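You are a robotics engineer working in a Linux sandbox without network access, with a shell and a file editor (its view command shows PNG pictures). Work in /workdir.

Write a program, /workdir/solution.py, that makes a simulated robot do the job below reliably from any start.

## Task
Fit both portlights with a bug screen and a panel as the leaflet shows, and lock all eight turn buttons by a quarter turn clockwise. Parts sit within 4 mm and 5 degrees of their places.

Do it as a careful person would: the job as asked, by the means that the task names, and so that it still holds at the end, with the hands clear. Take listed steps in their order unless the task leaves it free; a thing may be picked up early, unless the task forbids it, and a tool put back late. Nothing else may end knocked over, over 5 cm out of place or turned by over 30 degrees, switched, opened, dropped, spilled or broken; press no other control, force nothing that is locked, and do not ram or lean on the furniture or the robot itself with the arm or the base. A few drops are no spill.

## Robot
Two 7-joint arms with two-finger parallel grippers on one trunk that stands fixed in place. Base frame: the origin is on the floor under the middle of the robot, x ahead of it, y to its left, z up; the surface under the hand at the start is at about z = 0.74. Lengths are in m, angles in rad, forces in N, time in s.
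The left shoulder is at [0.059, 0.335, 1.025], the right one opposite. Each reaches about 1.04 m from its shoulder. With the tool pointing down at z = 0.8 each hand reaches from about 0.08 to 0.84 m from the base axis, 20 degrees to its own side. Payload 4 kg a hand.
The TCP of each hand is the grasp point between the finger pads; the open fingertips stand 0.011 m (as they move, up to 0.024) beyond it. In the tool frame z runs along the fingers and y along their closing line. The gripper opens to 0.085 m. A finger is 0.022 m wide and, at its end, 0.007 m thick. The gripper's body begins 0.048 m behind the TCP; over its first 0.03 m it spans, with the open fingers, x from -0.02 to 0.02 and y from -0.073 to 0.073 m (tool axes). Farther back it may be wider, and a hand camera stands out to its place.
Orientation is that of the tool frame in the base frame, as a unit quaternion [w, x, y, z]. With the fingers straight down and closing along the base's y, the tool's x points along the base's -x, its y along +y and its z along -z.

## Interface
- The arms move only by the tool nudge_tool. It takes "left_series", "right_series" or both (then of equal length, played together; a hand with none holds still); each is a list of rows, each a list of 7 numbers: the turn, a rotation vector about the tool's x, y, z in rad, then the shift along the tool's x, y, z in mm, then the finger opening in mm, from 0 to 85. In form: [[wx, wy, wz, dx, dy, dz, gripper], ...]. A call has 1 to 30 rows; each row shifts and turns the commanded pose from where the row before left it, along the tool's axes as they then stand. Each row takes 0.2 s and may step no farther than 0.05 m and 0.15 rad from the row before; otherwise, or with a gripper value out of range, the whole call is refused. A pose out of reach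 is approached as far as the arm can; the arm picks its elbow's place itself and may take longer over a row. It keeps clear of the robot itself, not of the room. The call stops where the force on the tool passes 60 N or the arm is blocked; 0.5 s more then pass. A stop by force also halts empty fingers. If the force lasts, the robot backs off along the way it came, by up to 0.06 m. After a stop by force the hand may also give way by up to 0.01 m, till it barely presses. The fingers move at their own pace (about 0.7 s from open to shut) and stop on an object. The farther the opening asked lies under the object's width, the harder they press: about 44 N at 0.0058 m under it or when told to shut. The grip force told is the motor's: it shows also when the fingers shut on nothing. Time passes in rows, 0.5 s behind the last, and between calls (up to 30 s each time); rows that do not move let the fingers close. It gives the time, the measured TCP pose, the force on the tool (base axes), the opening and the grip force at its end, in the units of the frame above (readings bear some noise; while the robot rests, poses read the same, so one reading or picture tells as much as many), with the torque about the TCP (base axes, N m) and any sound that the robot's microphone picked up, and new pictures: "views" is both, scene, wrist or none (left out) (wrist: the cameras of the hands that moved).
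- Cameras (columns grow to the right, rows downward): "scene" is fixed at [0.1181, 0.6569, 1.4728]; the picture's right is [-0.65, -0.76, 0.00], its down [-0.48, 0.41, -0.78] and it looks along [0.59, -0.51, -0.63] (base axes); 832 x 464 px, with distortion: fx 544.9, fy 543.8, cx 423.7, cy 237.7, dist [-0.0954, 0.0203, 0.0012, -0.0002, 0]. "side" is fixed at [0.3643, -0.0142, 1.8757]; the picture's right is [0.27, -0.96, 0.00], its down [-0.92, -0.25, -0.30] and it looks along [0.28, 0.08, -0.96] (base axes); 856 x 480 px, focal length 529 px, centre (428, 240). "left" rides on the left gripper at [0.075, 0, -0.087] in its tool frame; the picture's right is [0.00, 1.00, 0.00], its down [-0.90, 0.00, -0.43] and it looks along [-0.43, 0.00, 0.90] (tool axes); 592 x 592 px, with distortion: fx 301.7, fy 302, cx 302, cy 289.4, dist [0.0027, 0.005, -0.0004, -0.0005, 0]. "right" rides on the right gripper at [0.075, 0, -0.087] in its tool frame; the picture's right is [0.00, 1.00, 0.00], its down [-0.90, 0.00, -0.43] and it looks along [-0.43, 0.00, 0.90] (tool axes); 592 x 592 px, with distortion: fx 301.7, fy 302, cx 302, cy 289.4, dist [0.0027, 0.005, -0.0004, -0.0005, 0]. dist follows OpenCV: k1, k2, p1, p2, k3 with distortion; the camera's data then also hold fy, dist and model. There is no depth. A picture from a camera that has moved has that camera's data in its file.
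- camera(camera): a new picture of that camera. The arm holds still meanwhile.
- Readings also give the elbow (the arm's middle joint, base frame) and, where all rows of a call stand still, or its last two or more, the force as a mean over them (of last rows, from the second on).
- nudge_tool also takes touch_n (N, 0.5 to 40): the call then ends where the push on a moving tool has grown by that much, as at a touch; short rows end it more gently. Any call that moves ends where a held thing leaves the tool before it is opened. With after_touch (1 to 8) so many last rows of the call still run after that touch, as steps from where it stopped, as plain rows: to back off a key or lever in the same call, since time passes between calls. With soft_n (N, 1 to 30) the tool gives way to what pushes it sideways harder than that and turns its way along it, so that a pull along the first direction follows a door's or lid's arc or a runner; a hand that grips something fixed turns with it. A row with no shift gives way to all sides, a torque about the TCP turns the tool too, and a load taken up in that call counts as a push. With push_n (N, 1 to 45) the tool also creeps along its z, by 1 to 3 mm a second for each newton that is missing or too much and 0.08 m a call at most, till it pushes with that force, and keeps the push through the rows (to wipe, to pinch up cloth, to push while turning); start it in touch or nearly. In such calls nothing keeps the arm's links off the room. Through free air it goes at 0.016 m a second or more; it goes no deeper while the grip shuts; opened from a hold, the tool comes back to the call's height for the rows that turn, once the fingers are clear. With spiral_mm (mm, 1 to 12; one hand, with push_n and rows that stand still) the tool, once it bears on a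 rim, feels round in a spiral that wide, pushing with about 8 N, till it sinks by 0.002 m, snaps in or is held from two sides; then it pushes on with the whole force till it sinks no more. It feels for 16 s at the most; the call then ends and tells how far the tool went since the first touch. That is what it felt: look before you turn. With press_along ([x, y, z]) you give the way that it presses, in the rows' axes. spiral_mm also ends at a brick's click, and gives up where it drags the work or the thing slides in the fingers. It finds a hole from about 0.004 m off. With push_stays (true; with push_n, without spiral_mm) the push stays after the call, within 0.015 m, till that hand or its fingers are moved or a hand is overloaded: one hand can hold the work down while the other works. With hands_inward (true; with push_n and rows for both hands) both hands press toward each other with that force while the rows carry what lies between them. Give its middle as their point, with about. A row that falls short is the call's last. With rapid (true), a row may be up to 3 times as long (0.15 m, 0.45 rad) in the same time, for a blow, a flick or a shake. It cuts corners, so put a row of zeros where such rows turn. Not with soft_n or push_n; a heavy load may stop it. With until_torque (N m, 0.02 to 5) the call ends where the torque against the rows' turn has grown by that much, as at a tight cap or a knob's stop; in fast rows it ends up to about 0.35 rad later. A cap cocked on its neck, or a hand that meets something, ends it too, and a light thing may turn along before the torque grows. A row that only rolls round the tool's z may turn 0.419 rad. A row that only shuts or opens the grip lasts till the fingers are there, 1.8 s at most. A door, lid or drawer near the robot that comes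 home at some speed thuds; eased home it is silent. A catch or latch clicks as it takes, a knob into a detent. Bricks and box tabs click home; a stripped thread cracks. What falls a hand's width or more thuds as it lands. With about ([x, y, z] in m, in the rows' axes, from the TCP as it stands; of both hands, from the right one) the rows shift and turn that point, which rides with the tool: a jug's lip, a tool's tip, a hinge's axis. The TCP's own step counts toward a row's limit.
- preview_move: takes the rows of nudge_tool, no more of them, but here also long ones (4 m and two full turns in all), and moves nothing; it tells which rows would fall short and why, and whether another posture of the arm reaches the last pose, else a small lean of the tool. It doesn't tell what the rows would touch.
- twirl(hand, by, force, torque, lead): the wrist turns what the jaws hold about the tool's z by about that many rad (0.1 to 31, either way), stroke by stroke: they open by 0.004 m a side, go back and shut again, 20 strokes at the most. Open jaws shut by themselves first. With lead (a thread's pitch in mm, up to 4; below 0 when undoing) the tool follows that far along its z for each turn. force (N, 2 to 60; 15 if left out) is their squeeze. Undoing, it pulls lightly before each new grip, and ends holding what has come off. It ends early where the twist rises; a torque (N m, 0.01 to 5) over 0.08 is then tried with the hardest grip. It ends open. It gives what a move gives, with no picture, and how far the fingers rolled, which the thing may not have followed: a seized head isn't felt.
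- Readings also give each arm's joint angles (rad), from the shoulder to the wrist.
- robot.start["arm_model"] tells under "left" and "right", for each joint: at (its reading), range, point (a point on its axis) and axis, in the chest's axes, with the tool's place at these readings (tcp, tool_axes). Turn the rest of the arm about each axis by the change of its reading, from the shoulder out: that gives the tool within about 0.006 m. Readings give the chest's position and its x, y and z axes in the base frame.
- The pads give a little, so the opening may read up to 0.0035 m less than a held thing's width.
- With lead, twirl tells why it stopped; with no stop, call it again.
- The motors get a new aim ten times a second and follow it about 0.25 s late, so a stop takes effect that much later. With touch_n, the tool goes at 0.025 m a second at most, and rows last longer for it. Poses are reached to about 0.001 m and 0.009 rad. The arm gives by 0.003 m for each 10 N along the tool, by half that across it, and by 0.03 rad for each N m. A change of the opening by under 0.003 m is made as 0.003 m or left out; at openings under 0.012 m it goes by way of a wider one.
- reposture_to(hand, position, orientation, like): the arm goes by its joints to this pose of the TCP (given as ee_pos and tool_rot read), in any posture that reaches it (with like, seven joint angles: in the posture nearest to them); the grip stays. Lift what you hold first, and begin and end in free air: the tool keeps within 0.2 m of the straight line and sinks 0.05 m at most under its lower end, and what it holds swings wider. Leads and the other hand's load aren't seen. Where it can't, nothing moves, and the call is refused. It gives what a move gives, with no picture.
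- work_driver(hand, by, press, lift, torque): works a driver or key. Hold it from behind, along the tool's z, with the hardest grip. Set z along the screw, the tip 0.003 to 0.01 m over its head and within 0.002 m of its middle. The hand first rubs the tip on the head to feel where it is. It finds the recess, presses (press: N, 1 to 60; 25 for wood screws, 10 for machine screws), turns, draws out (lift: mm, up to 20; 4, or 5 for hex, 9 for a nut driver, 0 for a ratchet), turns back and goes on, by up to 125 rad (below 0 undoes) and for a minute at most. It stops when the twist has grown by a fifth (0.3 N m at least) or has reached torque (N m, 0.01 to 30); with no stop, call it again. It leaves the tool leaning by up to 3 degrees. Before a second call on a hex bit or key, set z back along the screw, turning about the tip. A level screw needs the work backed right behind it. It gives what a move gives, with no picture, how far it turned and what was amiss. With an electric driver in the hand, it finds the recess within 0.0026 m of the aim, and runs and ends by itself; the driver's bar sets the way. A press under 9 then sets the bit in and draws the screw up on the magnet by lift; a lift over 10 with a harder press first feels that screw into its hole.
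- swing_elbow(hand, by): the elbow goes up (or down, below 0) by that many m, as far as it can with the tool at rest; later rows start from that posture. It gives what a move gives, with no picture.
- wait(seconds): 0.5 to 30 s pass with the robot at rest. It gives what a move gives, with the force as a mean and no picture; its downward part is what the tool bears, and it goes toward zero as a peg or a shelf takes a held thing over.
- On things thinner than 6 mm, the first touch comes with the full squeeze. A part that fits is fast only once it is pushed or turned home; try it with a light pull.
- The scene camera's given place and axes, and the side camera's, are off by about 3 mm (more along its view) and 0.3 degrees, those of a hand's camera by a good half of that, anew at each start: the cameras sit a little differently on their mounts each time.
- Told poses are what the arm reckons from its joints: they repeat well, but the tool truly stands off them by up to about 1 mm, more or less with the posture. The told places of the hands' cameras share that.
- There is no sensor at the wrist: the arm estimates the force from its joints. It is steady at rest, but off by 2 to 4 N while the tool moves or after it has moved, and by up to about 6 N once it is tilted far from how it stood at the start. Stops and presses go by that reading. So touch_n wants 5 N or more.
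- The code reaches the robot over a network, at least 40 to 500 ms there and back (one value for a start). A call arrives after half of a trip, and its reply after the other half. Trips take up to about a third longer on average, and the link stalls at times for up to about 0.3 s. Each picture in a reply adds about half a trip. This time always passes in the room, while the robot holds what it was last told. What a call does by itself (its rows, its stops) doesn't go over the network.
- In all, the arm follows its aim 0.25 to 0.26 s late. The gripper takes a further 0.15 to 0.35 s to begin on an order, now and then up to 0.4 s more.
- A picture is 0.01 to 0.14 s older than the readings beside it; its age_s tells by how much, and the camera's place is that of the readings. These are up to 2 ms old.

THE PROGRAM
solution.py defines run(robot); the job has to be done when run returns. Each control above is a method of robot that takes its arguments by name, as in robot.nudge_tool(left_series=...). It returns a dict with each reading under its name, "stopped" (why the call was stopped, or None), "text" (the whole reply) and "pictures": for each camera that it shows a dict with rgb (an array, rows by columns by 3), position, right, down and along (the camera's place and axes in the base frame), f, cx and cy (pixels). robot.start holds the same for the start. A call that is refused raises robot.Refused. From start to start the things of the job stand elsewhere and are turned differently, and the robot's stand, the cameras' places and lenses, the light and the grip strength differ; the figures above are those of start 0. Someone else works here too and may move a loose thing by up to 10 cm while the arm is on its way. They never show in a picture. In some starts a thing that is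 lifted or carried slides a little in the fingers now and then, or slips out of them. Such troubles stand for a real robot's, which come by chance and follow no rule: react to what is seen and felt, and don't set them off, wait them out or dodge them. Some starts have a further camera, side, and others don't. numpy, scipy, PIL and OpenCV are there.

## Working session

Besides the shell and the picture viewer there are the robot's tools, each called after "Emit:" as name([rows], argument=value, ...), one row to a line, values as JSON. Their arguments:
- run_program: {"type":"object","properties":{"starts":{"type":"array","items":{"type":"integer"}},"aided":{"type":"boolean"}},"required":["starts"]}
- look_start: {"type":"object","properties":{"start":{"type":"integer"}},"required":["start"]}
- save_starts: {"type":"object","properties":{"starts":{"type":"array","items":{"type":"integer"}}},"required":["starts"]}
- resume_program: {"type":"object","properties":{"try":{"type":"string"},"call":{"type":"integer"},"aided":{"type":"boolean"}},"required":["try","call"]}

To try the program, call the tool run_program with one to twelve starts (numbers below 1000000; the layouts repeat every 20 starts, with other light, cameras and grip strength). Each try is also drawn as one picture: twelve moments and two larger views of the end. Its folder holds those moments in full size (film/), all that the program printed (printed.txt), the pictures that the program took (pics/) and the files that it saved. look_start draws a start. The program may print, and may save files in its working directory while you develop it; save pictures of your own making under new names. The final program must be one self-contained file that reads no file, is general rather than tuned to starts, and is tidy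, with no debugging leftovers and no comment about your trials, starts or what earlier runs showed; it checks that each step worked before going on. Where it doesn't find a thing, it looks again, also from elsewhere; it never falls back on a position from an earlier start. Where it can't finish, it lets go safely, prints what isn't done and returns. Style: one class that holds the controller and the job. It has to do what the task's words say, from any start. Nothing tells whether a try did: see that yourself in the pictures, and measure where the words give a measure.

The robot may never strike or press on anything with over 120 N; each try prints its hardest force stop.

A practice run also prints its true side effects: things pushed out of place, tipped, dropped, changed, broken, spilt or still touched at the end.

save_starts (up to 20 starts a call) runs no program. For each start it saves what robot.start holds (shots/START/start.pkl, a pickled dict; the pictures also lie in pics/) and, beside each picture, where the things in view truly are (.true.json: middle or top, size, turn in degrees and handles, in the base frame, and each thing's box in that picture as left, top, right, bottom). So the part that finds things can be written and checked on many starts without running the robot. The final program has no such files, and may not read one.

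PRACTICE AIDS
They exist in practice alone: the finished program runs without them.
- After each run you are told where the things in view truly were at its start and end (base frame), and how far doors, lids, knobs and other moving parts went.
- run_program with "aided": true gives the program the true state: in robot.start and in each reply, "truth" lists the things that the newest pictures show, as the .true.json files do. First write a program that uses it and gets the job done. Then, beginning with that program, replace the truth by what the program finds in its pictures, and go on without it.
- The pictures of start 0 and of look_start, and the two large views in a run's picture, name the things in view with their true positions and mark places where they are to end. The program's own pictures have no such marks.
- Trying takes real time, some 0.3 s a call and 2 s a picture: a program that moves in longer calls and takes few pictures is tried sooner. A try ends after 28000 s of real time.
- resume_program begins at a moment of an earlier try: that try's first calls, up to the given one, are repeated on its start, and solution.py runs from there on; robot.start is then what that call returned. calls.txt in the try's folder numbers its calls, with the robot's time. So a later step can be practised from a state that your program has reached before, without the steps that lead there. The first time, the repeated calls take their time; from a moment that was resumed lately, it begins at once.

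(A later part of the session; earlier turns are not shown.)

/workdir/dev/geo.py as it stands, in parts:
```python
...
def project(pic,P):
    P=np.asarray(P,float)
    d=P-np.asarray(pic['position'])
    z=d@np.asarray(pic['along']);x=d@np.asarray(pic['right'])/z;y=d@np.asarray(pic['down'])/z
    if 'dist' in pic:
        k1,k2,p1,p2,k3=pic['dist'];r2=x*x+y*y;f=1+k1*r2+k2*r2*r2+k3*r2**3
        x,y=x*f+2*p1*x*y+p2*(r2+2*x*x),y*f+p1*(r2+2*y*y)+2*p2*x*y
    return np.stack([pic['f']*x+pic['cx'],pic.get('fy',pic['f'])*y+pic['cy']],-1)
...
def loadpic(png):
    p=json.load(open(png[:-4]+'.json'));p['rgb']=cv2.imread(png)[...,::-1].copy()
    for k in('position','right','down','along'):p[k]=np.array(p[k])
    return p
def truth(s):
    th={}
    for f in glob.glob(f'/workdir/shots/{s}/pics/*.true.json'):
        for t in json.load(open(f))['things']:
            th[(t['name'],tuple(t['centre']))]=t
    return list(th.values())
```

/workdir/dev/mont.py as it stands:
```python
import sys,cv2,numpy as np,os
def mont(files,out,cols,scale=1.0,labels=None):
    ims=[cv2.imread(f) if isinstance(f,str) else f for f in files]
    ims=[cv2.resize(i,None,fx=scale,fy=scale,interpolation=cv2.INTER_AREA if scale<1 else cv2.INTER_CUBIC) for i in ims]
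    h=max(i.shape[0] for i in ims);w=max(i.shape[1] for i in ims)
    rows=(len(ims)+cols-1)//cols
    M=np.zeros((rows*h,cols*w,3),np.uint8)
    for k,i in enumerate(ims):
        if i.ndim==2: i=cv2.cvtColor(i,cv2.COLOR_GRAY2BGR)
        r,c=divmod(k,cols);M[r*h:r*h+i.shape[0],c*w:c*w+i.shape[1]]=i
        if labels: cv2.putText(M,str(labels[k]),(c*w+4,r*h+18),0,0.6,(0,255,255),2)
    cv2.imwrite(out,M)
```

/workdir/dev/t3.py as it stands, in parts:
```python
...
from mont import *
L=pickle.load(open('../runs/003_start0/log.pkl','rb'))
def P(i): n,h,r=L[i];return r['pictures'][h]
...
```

Emit:
run_program(starts=[0])

```text
start 0: the program ran to its end; ended at 213 s after 129 calls; force stops 0; side effects: none; picture: runs/005_start0/film.png
truly, at the start (base frame, m): bug screen middle [0.872, 0.474, 0.75], turned 102.0 degrees; blue window panel middle [0.664, -0.331, 0.753], turned 45.0 degrees; bug screen middle [0.966, -0.261, 0.75], turned -133.0 degrees; beige shade panel middle [0.636, 0.433, 0.753], turned -91.0 degrees; sixth portlight turn button middle [0.599, -0.13, 0.782], turned to 0.0 degrees (shut 0.0, open 90.0); fifth portlight turn button middle [0.599, -0.03, 0.782], turned to 0.0 degrees (shut 0.0, open 90.0); eighth portlight turn button middle [0.721, -0.13, 0.782], turned to 0.0 degrees (shut 0.0, open 90.0); first portlight turn button middle [0.599, 0.27, 0.782], turned to 0.0 degrees (shut 0.0, open 90.0); second portlight turn button middle [0.599, 0.17, 0.782], turned to 0.0 degrees (shut 0.0, open 90.0); seventh portlight turn button middle [0.721, -0.03, 0.782], turned to 0.0 degrees (shut 0.0, open 90.0); third portlight turn button middle [0.721, 0.27, 0.782], turned to 0.0 degrees (shut 0.0, open 90.0);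 fourth portlight turn button middle [0.721, 0.17, 0.782], turned to 0.0 degrees (shut 0.0, open 90.0)
truly, at the end (base frame, m): bug screen middle [0.658, 0.212, 0.781], turned 3.0 degrees; blue window panel middle [0.666, -0.33, 0.753], turned 45.0 degrees; bug screen middle [0.66, -0.074, 0.769], turned -90.0 degrees; beige shade panel middle [0.636, 0.433, 0.753], turned -91.0 degrees; second portlight turn button middle [0.599, 0.17, 0.782], turned to 0.0 degrees (shut 0.0, open 90.0); first portlight turn button middle [0.599, 0.27, 0.782], turned to 90.0 degrees (shut 0.0, open 90.0); fourth portlight turn button middle [0.721, 0.17, 0.782], turned to 90.0 degrees (shut 0.0, open 90.0); third portlight turn button middle [0.721, 0.27, 0.782], turned to 0.0 degrees (shut 0.0, open 90.0); fifth portlight turn button middle [0.599, -0.03, 0.782], turned to 0.0 degrees (shut 0.0, open 90.0); seventh portlight turn button middle [0.721, -0.03, 0.782], turned to 0.0 degrees (shut 0.0, open 90.0); sixth portlight turn button middle [0.599, -0.13, 0.782], turned to 0.0 degrees (shut 0.0, open 90.0); portlight leaflet middle [0.929, 0.144, 0.873], turned -84.0 degrees; eighth portlight turn button middle [0.721, -0.13, 0.782], turned to 0.0 degrees (shut 0.0, open 90.0)
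truly, parts that move: sixth portlight turn button turns from 0 (shut) to 90 (open) degrees: 0 at the start, 0 to 0 on the way, 0 at the end; fifth portlight turn button turns from 0 (shut) to 90 (open) degrees: 0 at the start, 0 to 0 on the way, 0 at the end; eighth portlight turn button turns from 0 (shut) to 90 (open) degrees: 0 at the start, 0 to 0 on the way, 0 at the end; first portlight turn button turns from 0 (shut) to 90 (open) degrees: 0 at the start, 0 to 90 on the way, 90 at the end; second portlight turn button turns from 0 (shut) to 90 (open) degrees: 0 at the start, 0 to 0 on the way, 0 at the end; seventh portlight turn button turns from 0 (shut) to 90 (open) degrees: 0 at the start, 0 to 0 on the way, 0 at the end; third portlight turn button turns from 0 (shut) to 90 (open) degrees: 0 at the start, 0 to 0 on the way, 0 at the end; fourth portlight turn button turns from 0 (shut) to 90 (open) degrees: 0 at the start, 0 to 90 on the way, 90 at the end
 0.75] 0.0088 43.5 2.733 None ['click']
force: 0.1
right_joint angles: [-0.197, 0.337, -0.272, 1.452, 0.087, 1.361, -0.079]
right_elbow: [0.194, -0.3628, 1.422]
left joints allow a turn about the tool's z of: [0.349, -6.283]
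chest position: [-0.0001, 0.0, 1.0248]
chest axes: [[1.0, 0.0, 0.0], [0.0, 1.0, 0.0], [0.0, 0.0, 1.0]]
heard: click
grip 0.0195 0.0 [0.1, 0.1, 0.6] [-0.14, -0.03, 0.15] None
left t 183.1 to [0.721  0.17   0.8615] err mm [ 0.2 -0.2  0.5] rot [-0.002   0.0001  0.    ] F [-0.1, 0.7, -0.8] w 0.0195 0.1 q [0.068, 1.157, -0.686, 0.634, 0.625, 1.48, 2.787] None
grip 0.0848 0.0 [-0.5, 0.4, -0.9] [-0.21, -0.1, 0.07] None
left t 188.2 to [0.599  0.17   0.8615] err mm [64.3  0.7  0.1] rot [-0.0044 -0.0015  0.7671] F [0.6, 0.2, -1.0] w 0.0848 0.1 q [-0.145, 1.456, -1.826, 1.016, 1.607, 1.843, 3.065] None
left t 190.9 to [0.599  0.17   0.8215] err mm [63.1  1.4 38.8] rot [-0.0015 -0.0015  0.7671] F [0.0, 0.4, 1.0] w 0.0215 0.0 q [-0.152, 1.44, -1.784, 1.023, 1.571, 1.819, 3.06] None
left t 192.9 to [0.599  0.17   0.8015] err mm [62.4  2.2 57.6] rot [-0.0015 -0.0015  0.7671] F [-0.5, 0.6, 0.9] w 0.0215 0.0 q [-0.155, 1.442, -1.784, 1.03, 1.571, 1.817, 3.058] None
grip 0.0 35.4 [-0.6, 0.6, 0.8] [0.07, -0.13, 0.15] None
0 [-0.6, 0.6, 0.8] [0.07, -0.14, 0.13] 0.0 35.0 3.058 None []
1 [-0.6, 0.6, 0.8] [0.06, -0.15, 0.12] 0.0 36.0 3.058 None []
2 [-0.6, 0.6, 0.9] [0.06, -0.14, 0.15] 0.0 35.6 3.058 None []
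3 [-0.7, 0.6, 0.8] [0.05, -0.14, 0.12] 0.0 35.9 3.058 None []
4 [-0.6, 0.6, 0.8] [0.04, -0.14, 0.14] 0.0 35.3 3.058 None []
5 [-0.6, 0.6, 0.8] [0.06, -0.13, 0.14] 0.0 35.5 3.058 None []
6 [-0.7, 0.6, 0.9] [0.06, -0.13, 0.15] 0.0 35.2 3.058 None []
7 [-0.6, 0.6, 0.8] [0.07, -0.12, 0.12] 0.0 35.6 3.058 None []
53
right_grasp_force: 0.1
right_joint angles: [-0.197, 0.337, -0.272, 1.452, 0.087, 1.361, -0.079]
right_elbow: [0.194, -0.3627, 1.422]
left joints allow a turn about the tool's z of: [0.0, -6.109]
chest position: [-0.0001, 0.0, 1.0248]
chest axes: [[1.0, 0.0, 0.0], [0.0, 1.0, 0.0], [0.0, 0.0, 1.0]]
grip 0.02 0.1 [-0.6, 0.6, 0.9] [0.08, -0.15, 0.15] None
left t 206.6 to [0.599  0.17   0.8615] err mm [-0.6 -0.9 -0.1] rot [0. 0. 0.] F [-0.8, 0.8, 0.4] w 0.02 0.1 q [-0.248, 1.379, -1.7, 1.312, 1.419, 1.742, 2.855] None
grip 0.0853 0.0 [0.1, 0.1, 0.7] [-0.09, 0.03, -0.05] None
left t 211.6 to [0.61 0.22 0.86] err mm [-10.7 -45.4   1.6] rot [-0.2706  0.1131  2.0947] F [-0.4, 0.9, 0.5] w 0.0853 0.1 q [-0.216, 1.496, -1.895, 1.33, 1.604, 1.916, 3.06] None
```

```bash
cd /workdir; grep -E "^(left t|right t|grip|[0-7] )" runs/005_start0/printed.txt | sed -E 's/ rot \[[^]]*\]//; s/  +/ /g' | cut -c1-200 | sed -n '3,75p'; cd dev;  python3 -c "
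from mont import *
import pickle
L=pickle.load(open('../runs/005_start0/log.pkl','rb'))
ims=[(f'{i} {n}',r['pictures'][h]['rgb'][::-1,::-1,::-1].copy()) for i,(n,h,r) in enumerate(L)]
ims=[ims[i] for i in (2,4,5,7,8,9,10,12,13,15,16,17,18,20,21,27,28,29)]
mont([b for a,b in ims],'m1.png',6,0.5,[a for a,b in ims])
"
```

```text
left t 25.6 to [0.85 0.4693 0.8902] err mm [-0.4 1.1 0.1] F [-1.0, 1.6, -1.4] w 0.0853 0.0 q [-0.14, 0.997, 0.084, 0.869, -0.073, 0.78, 0.0] None
left t 28.6 to [0.864 0.4723 0.8038] err mm [ 0.1 -0. -0.7] F [-1.4, 0.6, -1.3] w 0.0605 0.1 q [-0.141, 1.133, 0.08, 0.857, -0.079, 0.654, 0.002] None
left t 31.6 to [0.864 0.4723 0.7738] err mm [ 1. -0.2 -0.3] F [-1.4, 0.7, 0.4] w 0.0605 0.0 q [-0.138, 1.175, 0.084, 0.862, -0.08, 0.607, -0.01] None
grip 0.036 44.0 [-1.2, 0.8, 0.3] [-0.12, -0.1, 0.01] None
left t 35.7 to [0.864 0.4723 0.8338] err mm [-0.7 -0.1 0.7] F [-1.1, 1.7, -1.4] w 0.036 44.1 q [-0.141, 1.093, 0.08, 0.841, -0.075, 0.71, 0.0] None
left t 39.4 to [0.66 0.45 0.8438] err mm [-0.1 -0.2 0.1] F [-1.5, 0.8, 1.1] w 0.036 43.8 q [-0.768, 0.909, -0.627, 1.442, 0.024, 0.698, 1.18] None
left t 42.2 to [0.66 0.2282 0.8518] err mm [ 0.9 0.5 -0.8] F [-1.3, 1.2, -0.4] w 0.036 44.2 q [-0.412, 1.045, -0.764, 1.175, 0.164, 1.063, 1.457] None
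left t 45.2 to [0.66 0.2282 0.8088] err mm [ 0. -1.1 0.6] F [-0.8, 1.2, 1.5] w 0.036 44.0 q [-0.414, 1.101, -0.749, 1.215, 0.182, 0.974, 1.48] None
left t 47.9 to [0.66 0.2282 0.7768] err mm [-0.2 -0.7 27.1] F [-2.4, 0.5, 2.6] w 0.036 43.2 q [-0.412, 1.108, -0.745, 1.215, 0.183, 0.967, 1.484] stopped in row 4 (left hand): the force on the tool ch
grip 0.0447 0.1 [-2.4, 0.6, 2.4] [-0.11, -0.3, 0.34] None
left t 51.7 to [0.66 0.2282 0.8418] err mm [0. 0.1 0.3] F [-1.2, 1.5, -0.1] w 0.0447 0.0 q [-0.414, 1.052, -0.759, 1.19, 0.168, 1.038, 1.466] None
grip 0.0848 0.1 [-1.2, 2.1, 0.2] [-0.32, -0.26, 0.23] None
left t 58.0 to [0.5 0.33 1.05] err mm [ 0.4 -0.1 0.8] F [0.7, -0.6, 0.5] w 0.0848 0.2 q [-0.188, 0.333, -0.267, 1.45, 0.091, 1.367, -0.086] None
right t 61.0 to [ 0.9361 -0.269 0.8854] err mm [-0.5 -0.2 -0.6] F [2.7, -0.1, 2.4] w 0.0853 0.2 q [-0.044, 1.127, -0.176, 0.74, -0.047, 0.586, 0.318] None
right t 63.6 to [ 0.9552 -0.2639 0.8028] err mm [0.9 0.6 1.4] F [2.6, 0.2, 0.1] w 0.0553 0.0 q [-0.028, 1.293, -0.178, 0.627, -0.047, 0.532, 0.333] None
right t 66.7 to [ 0.9552 -0.2639 0.7728] err mm [ 0.2 -0.6 -0.3] F [0.4, -1.6, 1.3] w 0.0553 0.0 q [-0.037, 1.337, -0.194, 0.641, -0.052, 0.473, 0.356] None
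grip 0.014 43.1 [-0.8, -1.5, 1.6] [0.19, 0.1, 0.15] None
right t 70.9 to [ 0.9552 -0.2639 0.8328] err mm [ 0.4 1. -1.1] F [2.3, 0.5, -0.2] w 0.014 43.9 q [-0.026, 1.253, -0.173, 0.632, -0.045, 0.562, 0.321] None
right t 74.9 to [ 0.68 -0.28 0.8428] err mm [ 0.5 -0.5 0.4] F [-1.9, 0.6, -0.3] w 0.014 43.7 q [-0.696, 1.007, -0.846, 1.607, 0.077, 0.403, 1.107] None
right t 77.6 to [ 0.66 -0.0912 0.8508] err mm [ 0.2 -1.7 -0.3] F [-2.2, 1.1, 0.0] w 0.014 44.1 q [-0.353, 1.175, -0.962, 1.216, 0.19, 0.887, 1.346] None
right t 80.6 to [ 0.66 -0.0912 0.8078] err mm [0.4 0.1 1. ] F [0.6, -0.6, 2.4] w 0.014 43.7 q [-0.344, 1.239, -0.941, 1.225, 0.208, 0.829, 1.375] None
right t 83.5 to [ 0.66 -0.0912 0.7758] err mm [ 0.4 0.6 26.8] F [-0.6, 0.9, 5.1] w 0.014 43.8 q [-0.344, 1.253, -0.941, 1.22, 0.208, 0.827, 1.388] stopped in row 5 (right hand): the force on the tool 
grip 0.0235 0.0 [0.7, -0.1, 3.0] [-0.17, 0.07, 0.23] None
right t 86.8 to [ 0.66 -0.0912 0.8408] err mm [-0.6 -0.8 0.4] F [0.5, 0.7, 1.1] w 0.0235 0.0 q [-0.349, 1.19, -0.956, 1.216, 0.192, 0.88, 1.365] None
grip 0.0853 0.1 [0.9, 0.7, 1.3] [-0.2, -0.09, 0.27] None
right t 93.6 to [ 0.5 -0.33 1.05] err mm [-0.9 1.3 0.7] F [2.2, -0.8, 1.3] w 0.0853 0.1 q [-0.253, 0.344, -0.363, 1.449, 0.124, 1.372, -0.12] None
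left t 96.7 to [0.35 0.6 1.05] err mm [ 0.3 -0.5 -0.5] F [-0.6, 0.6, 1.4] w 0.0848 0.1 q [-0.77, 0.216, -0.023, 1.6, 0.005, 1.321, 0.745] None
right t 99.0 to [ 0.6463 -0.3133 0.8881] err mm [ 0.8 -0.5 1.2] F [1.8, -1.2, -0.3] w 0.0853 0.1 q [0.459, 0.656, 0.295, 1.655, 0.525, 0.618, -1.435] None
right t 101.5 to [ 0.6576 -0.3246 0.8027] err mm [-0.1 -0.4 -0.2] F [1.4, -1.5, 1.7] w 0.0452 0.1 q [0.469, 0.831, 0.361, 1.688, 0.55, 0.417, -1.525] None
right t 104.5 to [ 0.6576 -0.3246 0.7727] err mm [ 0.4 0.1 -0.6] F [1.1, -1.3, 0.1] w 0.0452 0.0 q [0.487, 0.897, 0.389, 1.691, 0.548, 0.354, -1.56] None
grip 0.014 43.7 [1.7, -1.8, 1.1] [0.44, 0.3, 0.19] None
right t 108.7 to [ 0.6576 -0.3246 0.8327] err mm [-0.1 -0.2 0.1] F [2.2, -1.4, 0.7] w 0.0 31.8 q [0.45, 0.77, 0.325, 1.672, 0.562, 0.492, -1.496] stopped in row 2 (right hand): the held thing left the
right t 112.0 to [ 0.62 -0.28 0.8427] err mm [-0.2 -0.2 0.6] F [0.7, -2.1, 1.1] w 0.0 31.7 q [0.236, 0.593, 0.154, 2.005, 0.922, -0.012, -1.058] None
right t 115.4 to [0.651 0.22 0.8727] err mm [-1.2 0.2 1.8] F [0.2, -1.9, 1.6] w 0.0 32.0 q [0.89, 1.164, -0.077, 0.586, 0.572, 1.091, -1.105] None
right t 117.6 to [0.651 0.22 0.8277] err mm [ 0.1 0.3 -0.2] F [0.9, -0.3, 1.4] w 0.0 31.7 q [0.894, 1.21, -0.058, 0.634, 0.581, 1.005, -1.15] None
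right t 120.9 to [0.651 0.22 0.7977] err mm [-0.2 0.1 18.9] F [1.8, -1.2, 1.0] w 0.0 32.6 q [0.894, 1.222, -0.051, 0.641, 0.579, 0.99, -1.159] stopped in row 8 (right hand): the force on the tool chan
grip 0.03 0.0 [2.1, -0.9, 0.5] [0.19, 0.41, 0.24] None
right t 124.8 to [0.651 0.22 0.8627] err mm [-0.2 0.4 -0.4] F [1.7, 0.3, 1.5] w 0.03 0.1 q [0.897, 1.182, -0.058, 0.586, 0.564, 1.079, -1.107] None
grip 0.0853 0.0 [1.4, 0.5, 1.5] [-0.01, 0.39, 0.13] None
right t 132.6 to [ 0.5 -0.33 1.05] err mm [ 0.8 -0.4 -1. ] F [0.5, -1.6, 0.6] w 0.0853 0.0 q [-0.197, 0.339, -0.274, 1.452, 0.087, 1.361, -0.079] None
left t 136.1 to [0.599 0.27 0.8615] err mm [ 0. -0.1 0.1] F [-0.4, -0.2, -0.1] w 0.0848 0.1 q [-0.124, 0.768, -0.417, 1.408, 0.333, 1.037, 1.211] None
left t 139.6 to [0.599 0.27 0.8215] err mm [0.2 0.3 0.2] F [-0.5, 0.3, 0.8] w 0.0215 0.1 q [-0.113, 0.824, -0.396, 1.442, 0.356, 0.953, 1.192] None
left t 142.2 to [0.599 0.27 0.8015] err mm [0.1 0.5 0.1] F [-0.1, 1.8, -0.2] w 0.0215 0.0 q [-0.106, 0.845, -0.382, 1.471, 0.372, 0.89, 1.176] None
grip 0.008 44.0 [-0.7, 0.5, 0.2] [-0.12, 0.09, 0.08] None
0 [-0.5, 1.7, 0.5] [-0.37, -0.1, 0.01] 0.008 43.8 1.349 None []
1 [0.0, 0.2, 0.6] [0.01, -0.1, 0.16] 0.008 43.6 1.522 None []
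2 [-0.3, 0.4, 0.1] [-0.29, 0.04, 0.24] 0.008 43.9 1.695 None []
3 [-0.6, 0.7, 0.2] [-0.14, -0.1, 0.06] 0.008 43.8 1.873 None []
4 [-1.1, 1.2, 0.8] [-0.41, -0.29, 0.15] 0.008 43.5 2.051 None []
5 [0.8, -0.4, 0.2] [-0.09, -0.11, 0.04] 0.008 43.9 2.227 None []
6 [-0.1, 0.3, -0.5] [-0.22, -0.14, 0.19] 0.008 43.6 2.41 None []
7 [-0.4, -1.1, -0.7] [-0.24, -0.42, 0.55] 0.0088 44.1 2.573 None ['click']
grip 0.0195 0.1 [-0.7, 0.3, -0.1] [-0.02, -0.23, 0.12] None
left t 157.0 to [0.599 0.27 0.8615] err mm [-1.1 0.2 -0.2] F [0.6, -0.1, -0.6] w 0.0195 0.1 q [-0.321, 0.881, -0.833, 1.408, 0.681, 1.145, 2.639] None
grip 0.0853 0.1 [0.6, -0.2, -0.5] [-0.12, 0.1, -0.05] None
left t 163.3 to [0.721 0.17 0.8615] err mm [ 0.8 0.6 -0.8] F [-0.9, 0.9, -0.2] w 0.0853 0.0 q [0.124, 1.115, -0.415, 0.644, 0.375, 1.431, 1.192] None
left t 166.0 to [0.721 0.17 0.8215] err mm [ 0.4 -0.2 0.2] F [-0.3, 0.3, -1.8] w 0.022 0.0 q [0.113, 1.143, -0.414, 0.712, 0.379, 1.335, 1.189] None
left t 168.6 to [0.721 0.17 0.8015] err mm [-0.2 0.2 -0.4] F [0.0, 0.6, 0.2] w 0.022 0.1 q [0.117, 1.166, -0.403, 0.73, 0.386, 1.302, 1.18] None
grip 0.008 43.8 [0.9, 0.4, 0.7] [-0.11, -0.05, 0.11] None
0 [-0.9, 1.0, 1.4] [-0.25, -0.34, 0.03] 0.008 43.2 1.363 None []
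1 [0.7, 0.5, -0.3] [-0.05, -0.09, 0.15] 0.008 44.1 1.557 None []
2 [-0.7, 0.6, 0.4] [-0.17, -0.23, -0.02] 0.008 44.0 1.758 None []
3 [-1.7, 1.2, 1.4] [-0.11, -0.09, 0.04] 0.008 44.1 1.951 None []
4 [-0.5, 0.7, 0.0] [-0.43, -0.14, -0.08] 0.008 43.5 2.155 None []
5 [0.1, 0.2, 1.6] [0.05, -0.34, 0.06] 0.008 43.8 2.351 None []
6 [-1.2, -0.1, 1.3] [-0.04, -0.1, 0.21] 0.008 44.2 2.552 None []
7 [-0.1, 0.3, 1.3] [-0.2, -0.24, 0.75] 0.0088 43.5 2.733 None ['click']
grip 0.0195 0.0 [0.1, 0.1, 0.6] [-0.14, -0.03, 0.15] None
left t 183.1 to [0.721 0.17 0.8615] err mm [ 0.2 -0.2 0.5] F [-0.1, 0.7, -0.8] w 0.0195 0.1 q [0.068, 1.157, -0.686, 0.634, 0.625, 1.48, 2.787] None
grip 0.0848 0.0 [-0.5, 0.4, -0.9] [-0.21, -0.1, 0.07] None
left t 188.2 to [0.599 0.17 0.8615] err mm [64.3 0.7 0.1] F [0.6, 0.2, -1.0] w 0.0848 0.1 q [-0.145, 1.456, -1.826, 1.016, 1.607, 1.843, 3.065] None
left t 190.9 to [0.599 0.17 0.8215] err mm [63.1 1.4 38.8] F [0.0, 0.4, 1.0] w 0.0215 0.0 q [-0.152, 1.44, -1.784, 1.023, 1.571, 1.819, 3.06] None
left t 192.9 to [0.599 0.17 0.8015] err mm [62.4 2.2 57.6] F [-0.5, 0.6, 0.9] w 0.0215 0.0 q [-0.155, 1.442, -1.784, 1.03, 1.571, 1.817, 3.058] None
```

View /workdir/dev/m1.png

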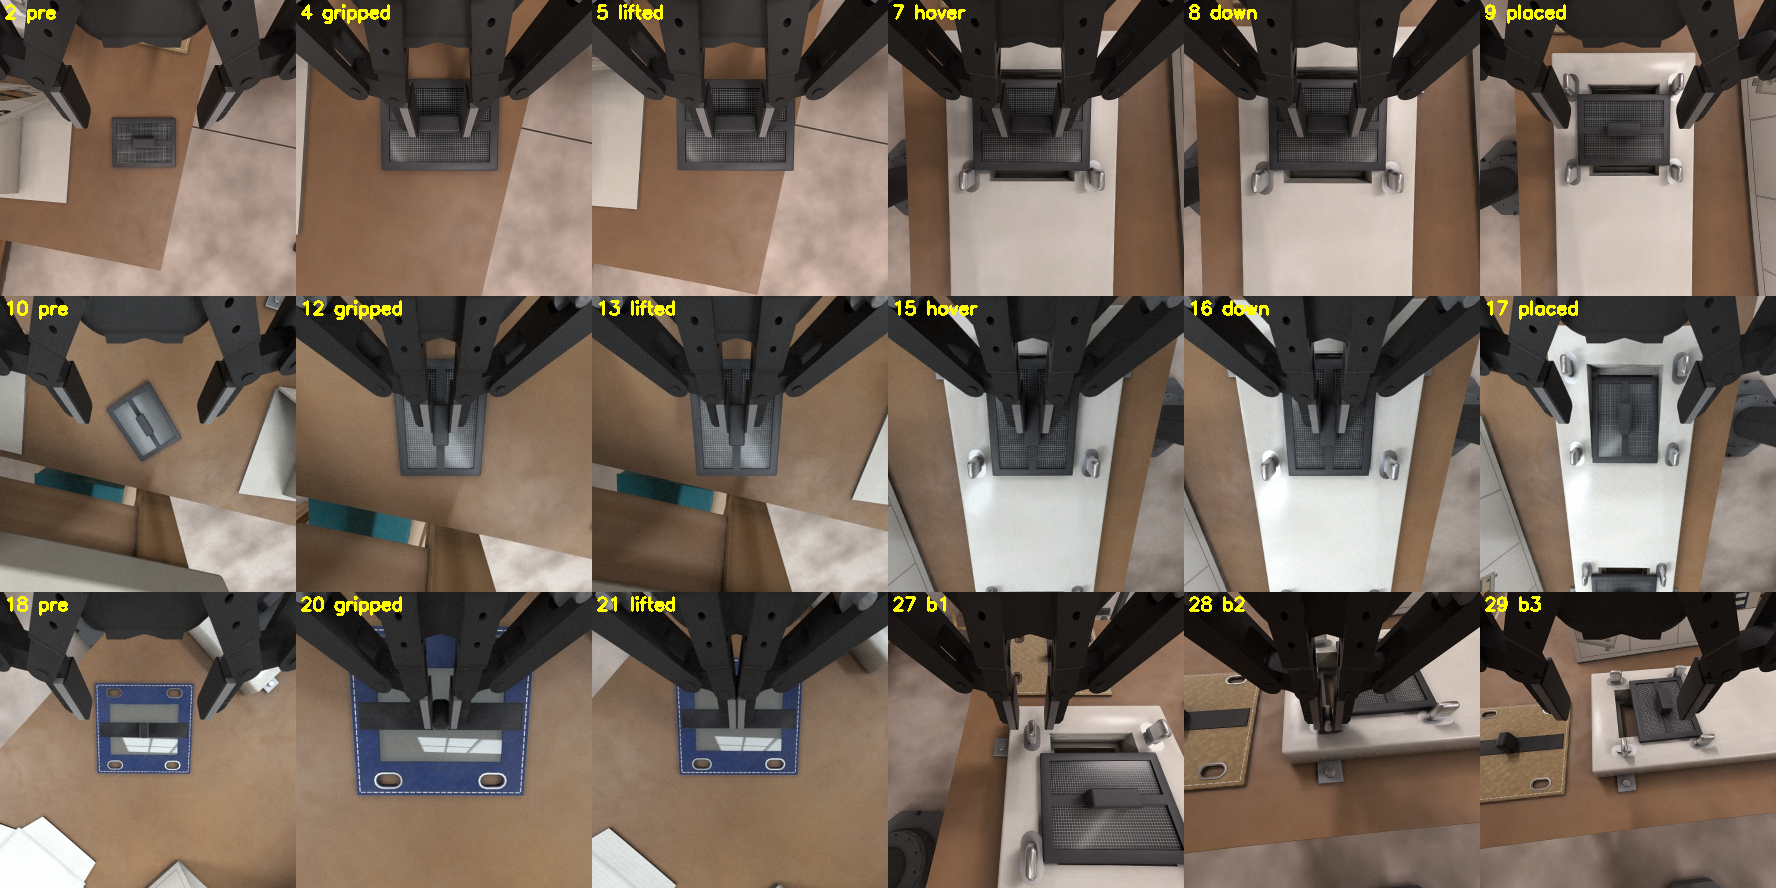

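```bash
cd /workdir/dev; cat > t4.py <<'E'
from geo import *
from mont import *
np.set_printoptions(precision=2,suppress=True,linewidth=200)
rows={}
for s in range(20):
    th=truth(s)
    yc=[t for t in th if t['name'].startswith('eighth')][0]['centre'][1]+0.2
    for h in('left','right','side'):
        p=loadpic(f'../shots/{s}/pics/000_{h}.png');im=cv2.blur(p['rgb'].astype(np.float32),(3,3))
        def col(P):
            uv=project(p,P);H,W=im.shape[:2]
            ok=(uv[:,0]>2)&(uv[:,0]<W-2)&(uv[:,1]>2)&(uv[:,1]<(325 if h!='side' else H-2))
            if ok.sum()<2: return None
            return np.median(im[uv[ok,1].astype(int),uv[ok,0].astype(int)],0)
        T=col(np.array([[0.545,y,0.74] for y in np.linspace(-0.4,0.3,30)]))
        if T is None or T[0]/T[1]<1.15: continue
        def f(c): return np.array([np.log(c[0]/c[1]),np.log(c[2]/c[1]),np.log(c[1])])
        rows.setdefault('table',[]).append(f(T))
        def add(n,P):
            c=col(np.array(P))
            if c is not None: rows.setdefault(n,[]).append(f(c)-f(T))
        add('white',[[x,yc+y,0.77] for x in(0.6,0.63,0.66) for y in(-0.05,0,0.05)])
        add('floor',[[0.45,y,0.74] for y in np.linspace(-0.4,0.3,30)])
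        for t in th:
            if 'yaw' not in t or 'leaf' in t['name']: continue
            a=np.radians(t['yaw']);R=np.array([[np.cos(a),np.sin(a),0],[-np.sin(a),np.cos(a),0]]);c=np.array([*t['centre'][:2],0.744])
            if 'panel' in t['name']:
                add(t['name'],c+np.array([[x,y] for x in(-0.02,0,0.02) for y in(-0.058,0.058)])@R)
                add('strap',c+np.array([[x,0] for x in(-0.06,-0.04,0.04,0.06)])@R)
                if 'blue' in t['name']: add('window',c+np.array([[x,y] for x in(-0.03,0,0.03) for y in(-0.028,0.028)])@R)
            elif h=='side':
                add('mesh',c+np.array([[x,y] for x in(-0.03,0,0.03) for y in(-0.022,0.022)])@R)
for k,v in rows.items():
    v=np.array(v);print(f'{k:18s}',len(v),'p5',np.percentile(v,5,0),'med',np.median(v,0),'p95',np.percentile(v,95,0))
L=pickle.load(open('../runs/003_start0/log.pkl','rb'))
ims=[]
for i in(17,30,33):
    im=(np.clip(L[i][2]['pictures']['left']['rgb'][300:,:,::-1]/255.,0,1)**0.6*255).astype(np.uint8).copy()
    for x in range(0,592,50): cv2.line(im,(x,0),(x,292),(0,255,255),1);cv2.putText(im,str(x),(x+2,12),0,0.4,(0,0,255),1)
    for y in range(0,292,50): cv2.line(im,(0,y),(592,y),(0,255,255),1);cv2.putText(im,str(y+300),(2,y+24),0,0.4,(0,0,255),1)
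    ims.append(im)
mont(ims,'m1.png',3,1)
E
python3 t4.py
```

```text
table              57 p5 [ 0.19 -0.26  4.5 ] med [ 0.23 -0.22  4.76] p95 [ 0.3  -0.18  4.89]
white              49 p5 [-0.25  0.19  0.61] med [-0.22  0.21  0.69] p95 [-0.2   0.23  0.84]
floor              57 p5 [-0.15  0.13  0.  ] med [-0.13  0.17  0.12] p95 [-0.12  0.19  0.21]
beige shade panel  34 p5 [-0.15 -0.08  0.17] med [-0.08 -0.06  0.24] p95 [-0.06  0.11  0.45]
strap              70 p5 [-0.25  0.22 -0.83] med [-0.22  0.26 -0.65] p95 [-0.2   0.29  0.2 ]
blue window panel  38 p5 [-0.45  0.24 -0.52] med [-0.4   0.65 -0.41] p95 [-0.23  0.73  0.56]
window             37 p5 [-0.24  0.15 -0.05] med [-0.21  0.19  0.06] p95 [-0.18  0.23  0.43]
mesh               40 p5 [-0.28  0.23 -0.3 ] med [-0.26  0.27 -0.08] p95 [-0.22  0.29  0.85]
```

View /workdir/dev/m1.png

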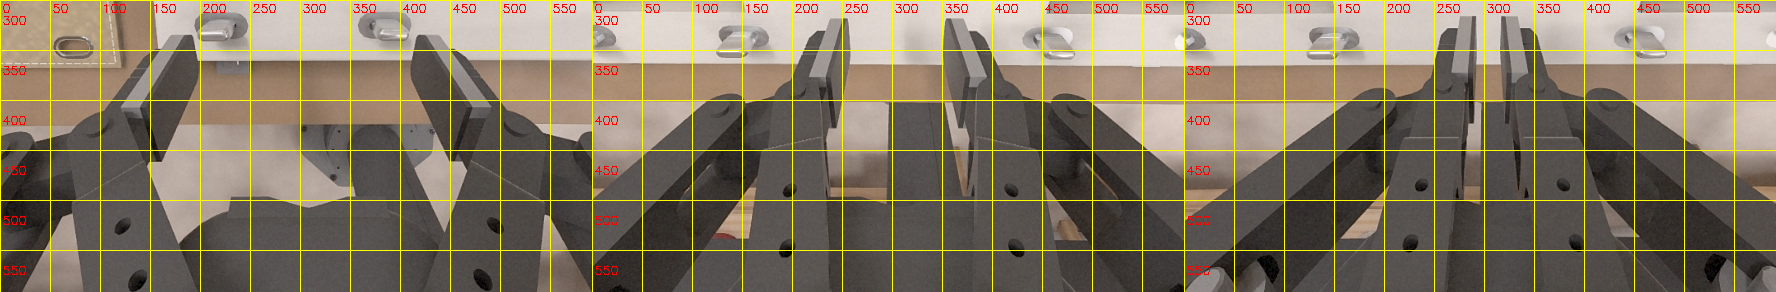

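```bash
cd /workdir/dev; cat > vis.py <<'E'
from types import SimpleNamespace as Record

import cv2
import numpy as np
from scipy import ndimage
from scipy.spatial.transform import Rotation

MM = 1e-3
DEG = np.pi / 180
UP = np.array([0.0, 0.0, 1.0])
TABLE_Z = 0.74


# ---------------------------------------------------------------- poses (4 x 4 matrices)

def pose_of(position=(0, 0, 0), turn=(0, 0, 0)):
    pose = np.eye(4)
    pose[:3, :3] = Rotation.from_rotvec(turn).as_matrix()
    pose[:3, 3] = position
    return pose


def flat_pose(x, y, z, yaw=0.0):
    return pose_of((x, y, z), (0, 0, yaw))


def apply(pose, points):
    return np.asarray(points) @ pose[:3, :3].T + pose[:3, 3]


def difference(start, end):
    """Turn and shift from one pose to another, in the axes of the first."""
    step = np.linalg.inv(start) @ end
    return np.r_[Rotation.from_matrix(step[:3, :3]).as_rotvec(), step[:3, 3]]


def yaw_of(pose):
    return np.arctan2(pose[1, 0], pose[0, 0])


# ---------------------------------------------------------------- the shapes

def outline(half_x, half_y, profile, probe, centre_x=0.0, hole=False, skip=0.0):
    """Samples along a rectangle's sides; sizes in mm.

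    Each has the side's cross-section (profile: pairs of inset and height), the direction away
    from the material and the depth (probe) at which the material shows its plain colour.
    """
    samples = []
    for normal, offset, length in (((1, 0), half_x, half_y), ((-1, 0), half_x, half_y),
                                   ((0, 1), half_y, half_x), ((0, -1), half_y, half_x)):
        normal = np.array([*normal, 0.0])
        away = -normal if hole else normal
        for along in np.linspace(3 - length, length - 3, int(length / 1.5)):
            if abs(along) >= skip or length < skip:
                foot = normal * offset + np.cross(UP, normal) * along + (centre_x, 0, 0)
                section = [foot - away * inset + UP * z for inset, z in profile]
                samples.append((np.resize(section, (8, 3)) * MM, away, probe * MM))
    return samples


def oval(centre_x, centre_y, half_x, half_y, z, probe):
    """Samples round the two ends of an oval cut-out; sizes in mm."""
    samples = []
    for end in (-1, 1):
        for angle in np.linspace(-75, 75, 9) * DEG:
            normal = np.array([end * np.cos(angle), np.sin(angle), 0])
            point = normal * half_y + (centre_x + end * (half_x - half_y), centre_y, z)
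            samples.append((np.resize(point, (8, 3)) * MM, -normal, probe * MM))
    return samples


def slab(bottom, top, radius):
    """Cross-section of a plate's rounded edge."""
    arc = [(radius * (1 - np.cos(a)), radius * (1 - np.sin(a))) for a in np.arange(4) * 22 * DEG]
    return [(a, top - b) for a, b in arc] + [(a, bottom + b) for a, b in arc]


def edge_model(samples):
    section, away, probe = map(np.array, zip(*samples))
    return Record(section=section, away=away, probe=probe)


def frame_edges(r=2.0, ox=240, oy=85, hx=55, hy=42.5, px=16.5, py=9):
    return edge_model(outline(ox, oy, slab(-30, 0, r), 3)
                      + [s for x in (-150, 150) for s in outline(hx, hy, [(0, 0)], 3, x, hole=True)]
                      + [s for x in (-200, -100, 100, 200) for y in (-61, 61) for s in oval(x, y, px, py, 0.3, 2)])


def screen_edges(r=1.5, t=5, hx=54, hy=41.5):
    return edge_model(outline(hx, hy, slab(0, t, r), 3.5))


def panel_edges(t=3, hx=82, hy=77, sx=76, sy=12.5, sz=3.8):
    return edge_model(outline(hx, hy, slab(0, t, 0.5), 6.5) + outline(sx, sy, [(0, sz)], 5, skip=14))


# Outline of one half of the gripper in a hand camera's picture (offsets from the picture's centre
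# over the focal length, times 300), for three openings.
GRIPPER_OPENINGS = (10, 40, 85)
GRIPPER_OUTLINES = np.array([
    [(10, 26), (46, 34), (59, 82), (102, 100), (132, 110), (320, 265), (320, 330), (0, 330), (0, 206), (10, 206), (10, 135), (10, 75)],
    [(46, 28), (82, 36), (99, 80), (157, 100), (194, 113), (320, 222), (320, 330), (0, 330), (0, 206), (62, 206), (57, 138), (45, 75)],
    [(106, 45), (137, 45), (172, 85), (232, 122), (287, 140), (320, 142), (320, 330), (0, 330), (0, 206), (127, 206), (137, 170), (103, 85)],
]) / 300


# ---------------------------------------------------------------- pictures

def make_view(picture, opening=None, mount_error=(0, 0, 0)):
    """A picture with its camera's pose and lens, and the pixels that the gripper leaves free."""
    pose = np.eye(4)
    axes = np.array([picture["right"], picture["down"], picture["along"]]).T
    pose[:3, :3] = Rotation.from_matrix(axes).as_matrix()
    pose[:3, 3] = picture["position"] + pose[:3, :3] @ mount_error
    focal = np.array([picture["f"], picture.get("fy", picture["f"])])
    centre = np.array([picture["cx"], picture["cy"]]) - 0.5
    rgb = np.asarray(picture["rgb"], np.float32)
    free = np.ones(rgb.shape[:2], np.uint8)
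    if opening is not None:
        half = np.apply_along_axis(lambda v: np.interp(opening, GRIPPER_OPENINGS, v), 0, GRIPPER_OUTLINES)
        for side in (-1, 1):
            cv2.fillPoly(free, [np.int32(half * (side, 1) * focal + centre)], 0)
        free = cv2.erode(free, cv2.getStructuringElement(cv2.MORPH_ELLIPSE, (21, 21)))
    return Record(rgb=rgb, free=free.astype(np.float32), pose=pose, focal=focal, centre=centre,
                  dist=picture.get("dist", np.zeros(5)))


def project(view, points):
    """Pixels of points in the base frame; far outside the picture for those out of sight."""
    local = (points - view.pose[:3, 3]) @ view.pose[:3, :3]
    depth = np.maximum(local[..., 2], 1e-4)
    x, y = np.clip(local[..., 0] / depth, -1.6, 1.6), np.clip(local[..., 1] / depth, -1.6, 1.6)
    k1, k2, p1, p2, k3 = view.dist
    r2 = x * x + y * y
    radial = 1 + r2 * (k1 + r2 * (k2 + r2 * k3))
    bent = np.stack([x * radial + 2 * p1 * x * y + p2 * (r2 + 2 * x * x),
                     y * radial + 2 * p2 * x * y + p1 * (r2 + 2 * y * y)], -1)
    return bent * view.focal + view.centre


def sample(image, pixels):
    return cv2.remap(image, pixels.astype(np.float32), None, cv2.INTER_LINEAR)


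def hidden_by(view, points, boxes):
    """Which points lie behind one of the boxes (pose, low corner, high corner)."""
    hidden = np.zeros(len(points), bool)
    for pose, low, high in boxes:
        inverse = np.linalg.inv(pose)
        eye = apply(inverse, view.pose[:3, 3])
        rays = apply(inverse, points) - eye + 1e-12
        a, b = (np.array(low) - eye) / rays, (np.array(high) - eye) / rays
        enter, leave = np.minimum(a, b).max(1), np.maximum(a, b).min(1)
        hidden |= (enter < leave) & (enter < 1) & (leave > 0)
    return hidden


def find_edges(view, model, pose, reach, boxes):
    """Matches a model's edges to colour steps within reach (m) of where they should show.

    Gives the model points in sight, the normal of each edge in the picture, the pixel where the
    step was found, and how clear it is (0 to 1).
    """
    away = model.away @ pose[:3, :3].T
    section = apply(pose, model.section)
    pixels = project(view, section)
    along = project(view, section[:, 0] + np.cross(pose[:3, 2], away) * MM) - pixels[:, 0]
    normal = along[:, ::-1] * (1, -1) / (np.linalg.norm(along, axis=1, keepdims=True) + 1e-9)
    scale = ((project(view, section[:, 0] + away * MM) - pixels[:, 0]) * normal).sum(1) / MM
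    normal *= np.sign(scale)[:, None]
    scale = np.abs(scale)
    outermost = np.arange(len(away)), np.einsum("nkc,nc->nk", pixels, normal).argmax(1)
    points, pixels = model.section[outermost], pixels[outermost]

    span = np.maximum(reach * scale, 1.5)
    ends = pixels[:, None] + normal[:, None] * np.outer(np.minimum(span, 6) + 1, (-1, 0, 1))[..., None]
    seen = (sample(view.free, ends).min(1) > 0.99) & (scale > 150)
    seen &= ~hidden_by(view, section[outermost], boxes)
    if not seen.any():
        return np.zeros((0, 3)), np.zeros((0, 2)), np.zeros((0, 2)), np.zeros(0), seen
    points, pixels, normal, scale, span = (a[seen] for a in (points, pixels, normal, scale, span))

    offsets = np.arange(-np.ceil(span.max()) - 4, np.ceil(span.max()) + 4.1, 0.5)
    sideways = normal[:, None, ::-1] * (1, -1)
    line = pixels[:, None] + normal[:, None] * offsets[:, None]
    colours = np.mean([sample(view.rgb, line + k * sideways) for k in (-1.5, -0.5, 0.5, 1.5)], 0)
    probe = (pixels - normal * np.maximum(model.probe[seen] * scale, 2.5)[:, None])[:, None]
    material = sample(view.rgb, probe + sideways * np.arange(-2, 3)[:, None]).mean(1, keepdims=True)
    step = ndimage.gaussian_filter1d(np.linalg.norm(colours - material, axis=2), 1.6, order=1, mode="nearest")
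    peak = (step == ndimage.maximum_filter1d(step, 3)) & (np.abs(offsets) <= span[:, None])
    peak &= sample(view.free, line) > 0.99
    merit = np.sqrt(np.maximum(step, 0)) * peak * (1 - 0.5 * (offsets / span[:, None]) ** 2)
    rows, best = np.arange(len(points)), np.clip(merit.argmax(1), 1, len(offsets) - 2)
    before, at, after = step[rows, best - 1], step[rows, best], step[rows, best + 1]
    found = offsets[best] + 0.25 * np.clip((before - after) / np.minimum(before - 2 * at + after, -1e-6), -2, 2)
    clarity = np.clip((at - 1) / 4, 0, 1) * (merit[rows, best] > 0)
    return points, normal, pixels + normal * found[:, None], clarity, seen


def fit_edges(views, model, guess, spread, reach, boxes=()):
    """The pose near a guess at which a model's edges lie on those in the views, and the share that do.

    spread is how far the guess may be off: turns about, then shifts along its axes.
    """
    pose = guess
    nudges = [pose_of(d[3:], d[:3]) for d in np.eye(6) * 1e-5]
    for limit in np.maximum(reach * np.array([1, 1, 0.6, 0.35, 0.2, 0.1]), 0.7 * MM):
        matches = [find_edges(view, model, pose, limit, boxes) for view in views]
        clarity = np.concatenate([match[3] for match in matches])
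        if clarity.sum() < 10:
            return guess, 0.0

        def misfit(trial):
            return np.concatenate([((project(view, apply(trial, points)) - found) * normal).sum(1)
                                   for view, (points, normal, found, *_) in zip(views, matches)])

        error = misfit(pose)
        slopes = np.stack([misfit(pose @ nudge) - error for nudge in nudges], 1) / 1e-5
        step, prior = np.zeros(6), np.diag(1 / np.square(spread))
        for tolerance in np.maximum(limit / MM * np.array([2, 1, 1, 0.5, 0.5]), 0.6):
            weight = 0.5 * clarity / (1 + ((error + slopes @ step) / tolerance) ** 2) ** 2
            step = -np.linalg.solve(slopes.T * weight @ slopes + prior,
                                    slopes.T @ (weight * error) + prior @ difference(guess, pose))
        pose = pose @ pose_of(step[3:], step[:3])
    return pose, float(np.mean(np.minimum(2 * clarity, 1) * (np.abs(misfit(pose)) < 1.0)))
E
cat > dbg.py <<'E'
from vis import *
from mont import mont
import pickle
np.set_printoptions(precision=2,suppress=True,linewidth=200)
def V(entry,err=(0,0,0)):
    n,h,r=entry;return make_view(r['pictures'][h],r[h+'_gripper_width']*1000,np.array(err,float))
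def overlay(v,items,zoom=1):
    im=cv2.resize(v.rgb[...,::-1].astype(np.uint8),None,fx=zoom,fy=zoom,interpolation=cv2.INTER_CUBIC)
    c,_=cv2.findContours((1-v.free).astype(np.uint8),cv2.RETR_LIST,cv2.CHAIN_APPROX_SIMPLE)
    cv2.drawContours(im,[x*zoom for x in c],-1,(255,0,255),1)
    for m,p,boxes in items:
        pts,n,f,cl,_=find_edges(v,m,p,1*MM,boxes)
        if not len(pts): continue
        uv=project(v,apply(p,pts));e=((uv-f)*n).sum(1)
        for q,ee,c in zip(uv,e,cl):
            cv2.circle(im,tuple(np.int32((q+0.5)*zoom*16-8)),16,(0,255,0) if abs(ee)<1 and c>0.3 else (0,0,255),-1,cv2.LINE_AA,4)
    return im
def show(p):
    r=Rotation.from_matrix(p[:3,:3]).as_euler('xyz',degrees=True)
    return f'{p[:3,3]*1000} rpy {r}'
def sides(v,m,p,boxes=(),key=None):
    pts,n,f,cl,seen=find_edges(v,m,p,1.5*MM,boxes)
    P=apply(p,pts);uv=project(v,P);e=((f-uv)*n).sum(1)
    aw=m.away[seen];sc=((project(v,P+aw@p[:3,:3].T*MM)-uv)*n).sum(1)
    return pts,aw,e/sc,cl,seen
E
cat > t5.py <<'E'
from dbg import *
L=pickle.load(open('../runs/003_start0/log.pkl','rb'))
m=frame_edges();g=flat_pose(0.66,0.07,0.77,-np.pi/2)
A=[];B=[]
for i in (0,1,14,15,16,17,18,19,20,26,27,28,29,31,34):
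    v=V(L[i]);p,s=fit_edges([v],m,g,[0.02]*3+[0.01]*3,5*MM)
    pts,aw,e,cl,seen=sides(v,m,p);idx=np.nonzero(seen)[0]
    n0=len(outline(240,85,[(0,0)],3));n1=n0+2*len(outline(55,42.5,[(0,0)],3))
    med=lambda k:np.median(e[k&(cl>0.4)]) if (k&(cl>0.4)).sum()>4 else np.nan
    ax=np.abs(aw[:,0])>0.7
    print(i,show(p),round(s,2),'outer',np.array([med((idx<n0)&ax),med((idx<n0)&~ax)]),'hole',np.array([med((idx>=n0)&(idx<n1)&ax),med((idx>=n0)&(idx<n1)&~ax)]),'plate',np.array([med((idx>=n1)&ax),med((idx>=n1)&~ax)]))
    p,s=fit_edges([v],m,g,[0.001]*3+[0.01]*3,5*MM)
    if i>1: A.append(np.c_[-v.pose[:3,:3],np.eye(3)]);B.append(p[:3,3])
    if i==16: im=overlay(v,[(m,p,())])
A=np.vstack(A);B=np.concatenate(B);x=np.linalg.lstsq(A,B,rcond=None)[0];print(x*1000,'res',((A@x-B)*1000).reshape(-1,3).std(0))
E
python3 t5.py
```

```text
0 [662.4   69.01 770.93] rpy [  0.25  -0.21 -89.98] 0.92 outer [ 0.97 -0.09] hole [0.09 0.18] plate [0.24 0.3 ]
1 [661.04  69.39 769.6 ] rpy [  0.43   0.38 -89.84] 0.9 outer [0.54 0.02] hole [0.18 0.1 ] plate [0.31 0.63]
14 [661.33  70.97 770.35] rpy [  0.52   0.21 -89.92] 0.85 outer [ 0.89 -0.02] hole [0.01 0.09] plate [0.1  0.55]
15 [660.92  71.9  770.6 ] rpy [ -0.05   0.11 -89.93] 0.84 outer [ 1.13 -0.08] hole [ 0.03 -0.04] plate [0.24 0.43]
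16 [661.28  70.8  770.32] rpy [  0.13   0.22 -89.93] 0.8 outer [ 1.23 -0.01] hole [ 0.03 -0.06] plate [0.21 0.49]
17 [660.63  69.22 770.97] rpy [  0.19   0.12 -89.94] 0.81 outer [ 1.18 -0.02] hole [ 0.02 -0.06] plate [0.26 0.47]
18 [659.95  69.87 771.76] rpy [ -0.35   0.27 -89.84] 0.81 outer [ 0.2  -0.07] hole [0.39 0.1 ] plate [0.29 0.48]
19 [659.75  69.14 771.38] rpy [  0.11  -0.08 -89.93] 0.79 outer [1.21 0.  ] hole [ 0.03 -0.03] plate [0.23 0.46]
20 [659.17  69.07 771.18] rpy [  0.11  -0.1  -89.99] 0.78 outer [1.22 0.  ] hole [ 0.05 -0.02] plate [0.24 0.47]
26 [658.83  71.19 773.54] rpy [ -0.05  -0.46 -89.92] 0.77 outer [ 0.02 -0.04] hole [ 1.01 -0.  ] plate [-0.05  0.42]
27 [659.05  69.87 770.93] rpy [ -0.2    0.18 -89.91] 0.8 outer [ 0.07 -0.08] hole [ 0.07 -0.08] plate [0.3  0.18]
28 [660.06  69.38 769.47] rpy [  0.49   1.32 -90.2 ] 0.87 outer [ 0.05 -0.02] hole [ 0.07 -0.32] plate [0.32 0.43]
29 [660.98  69.45 771.32] rpy [  0.57   0.14 -90.03] 0.93 outer [  nan -0.05] hole [0.24 0.01] plate [0.29 0.51]
31 [660.89  69.53 771.15] rpy [  0.58   0.08 -90.04] 0.93 outer [  nan -0.05] hole [ 0.23 -0.04] plate [0.36 0.5 ]
34 [660.9   69.58 771.2 ] rpy [  0.54   0.1  -90.02] 0.93 outer [  nan -0.04] hole [0.23 0.  ] plate [0.34 0.47]
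[ -1.16   0.54   2.54 659.64  70.98 768.9 ] res [0.12 0.46 0.46]
```

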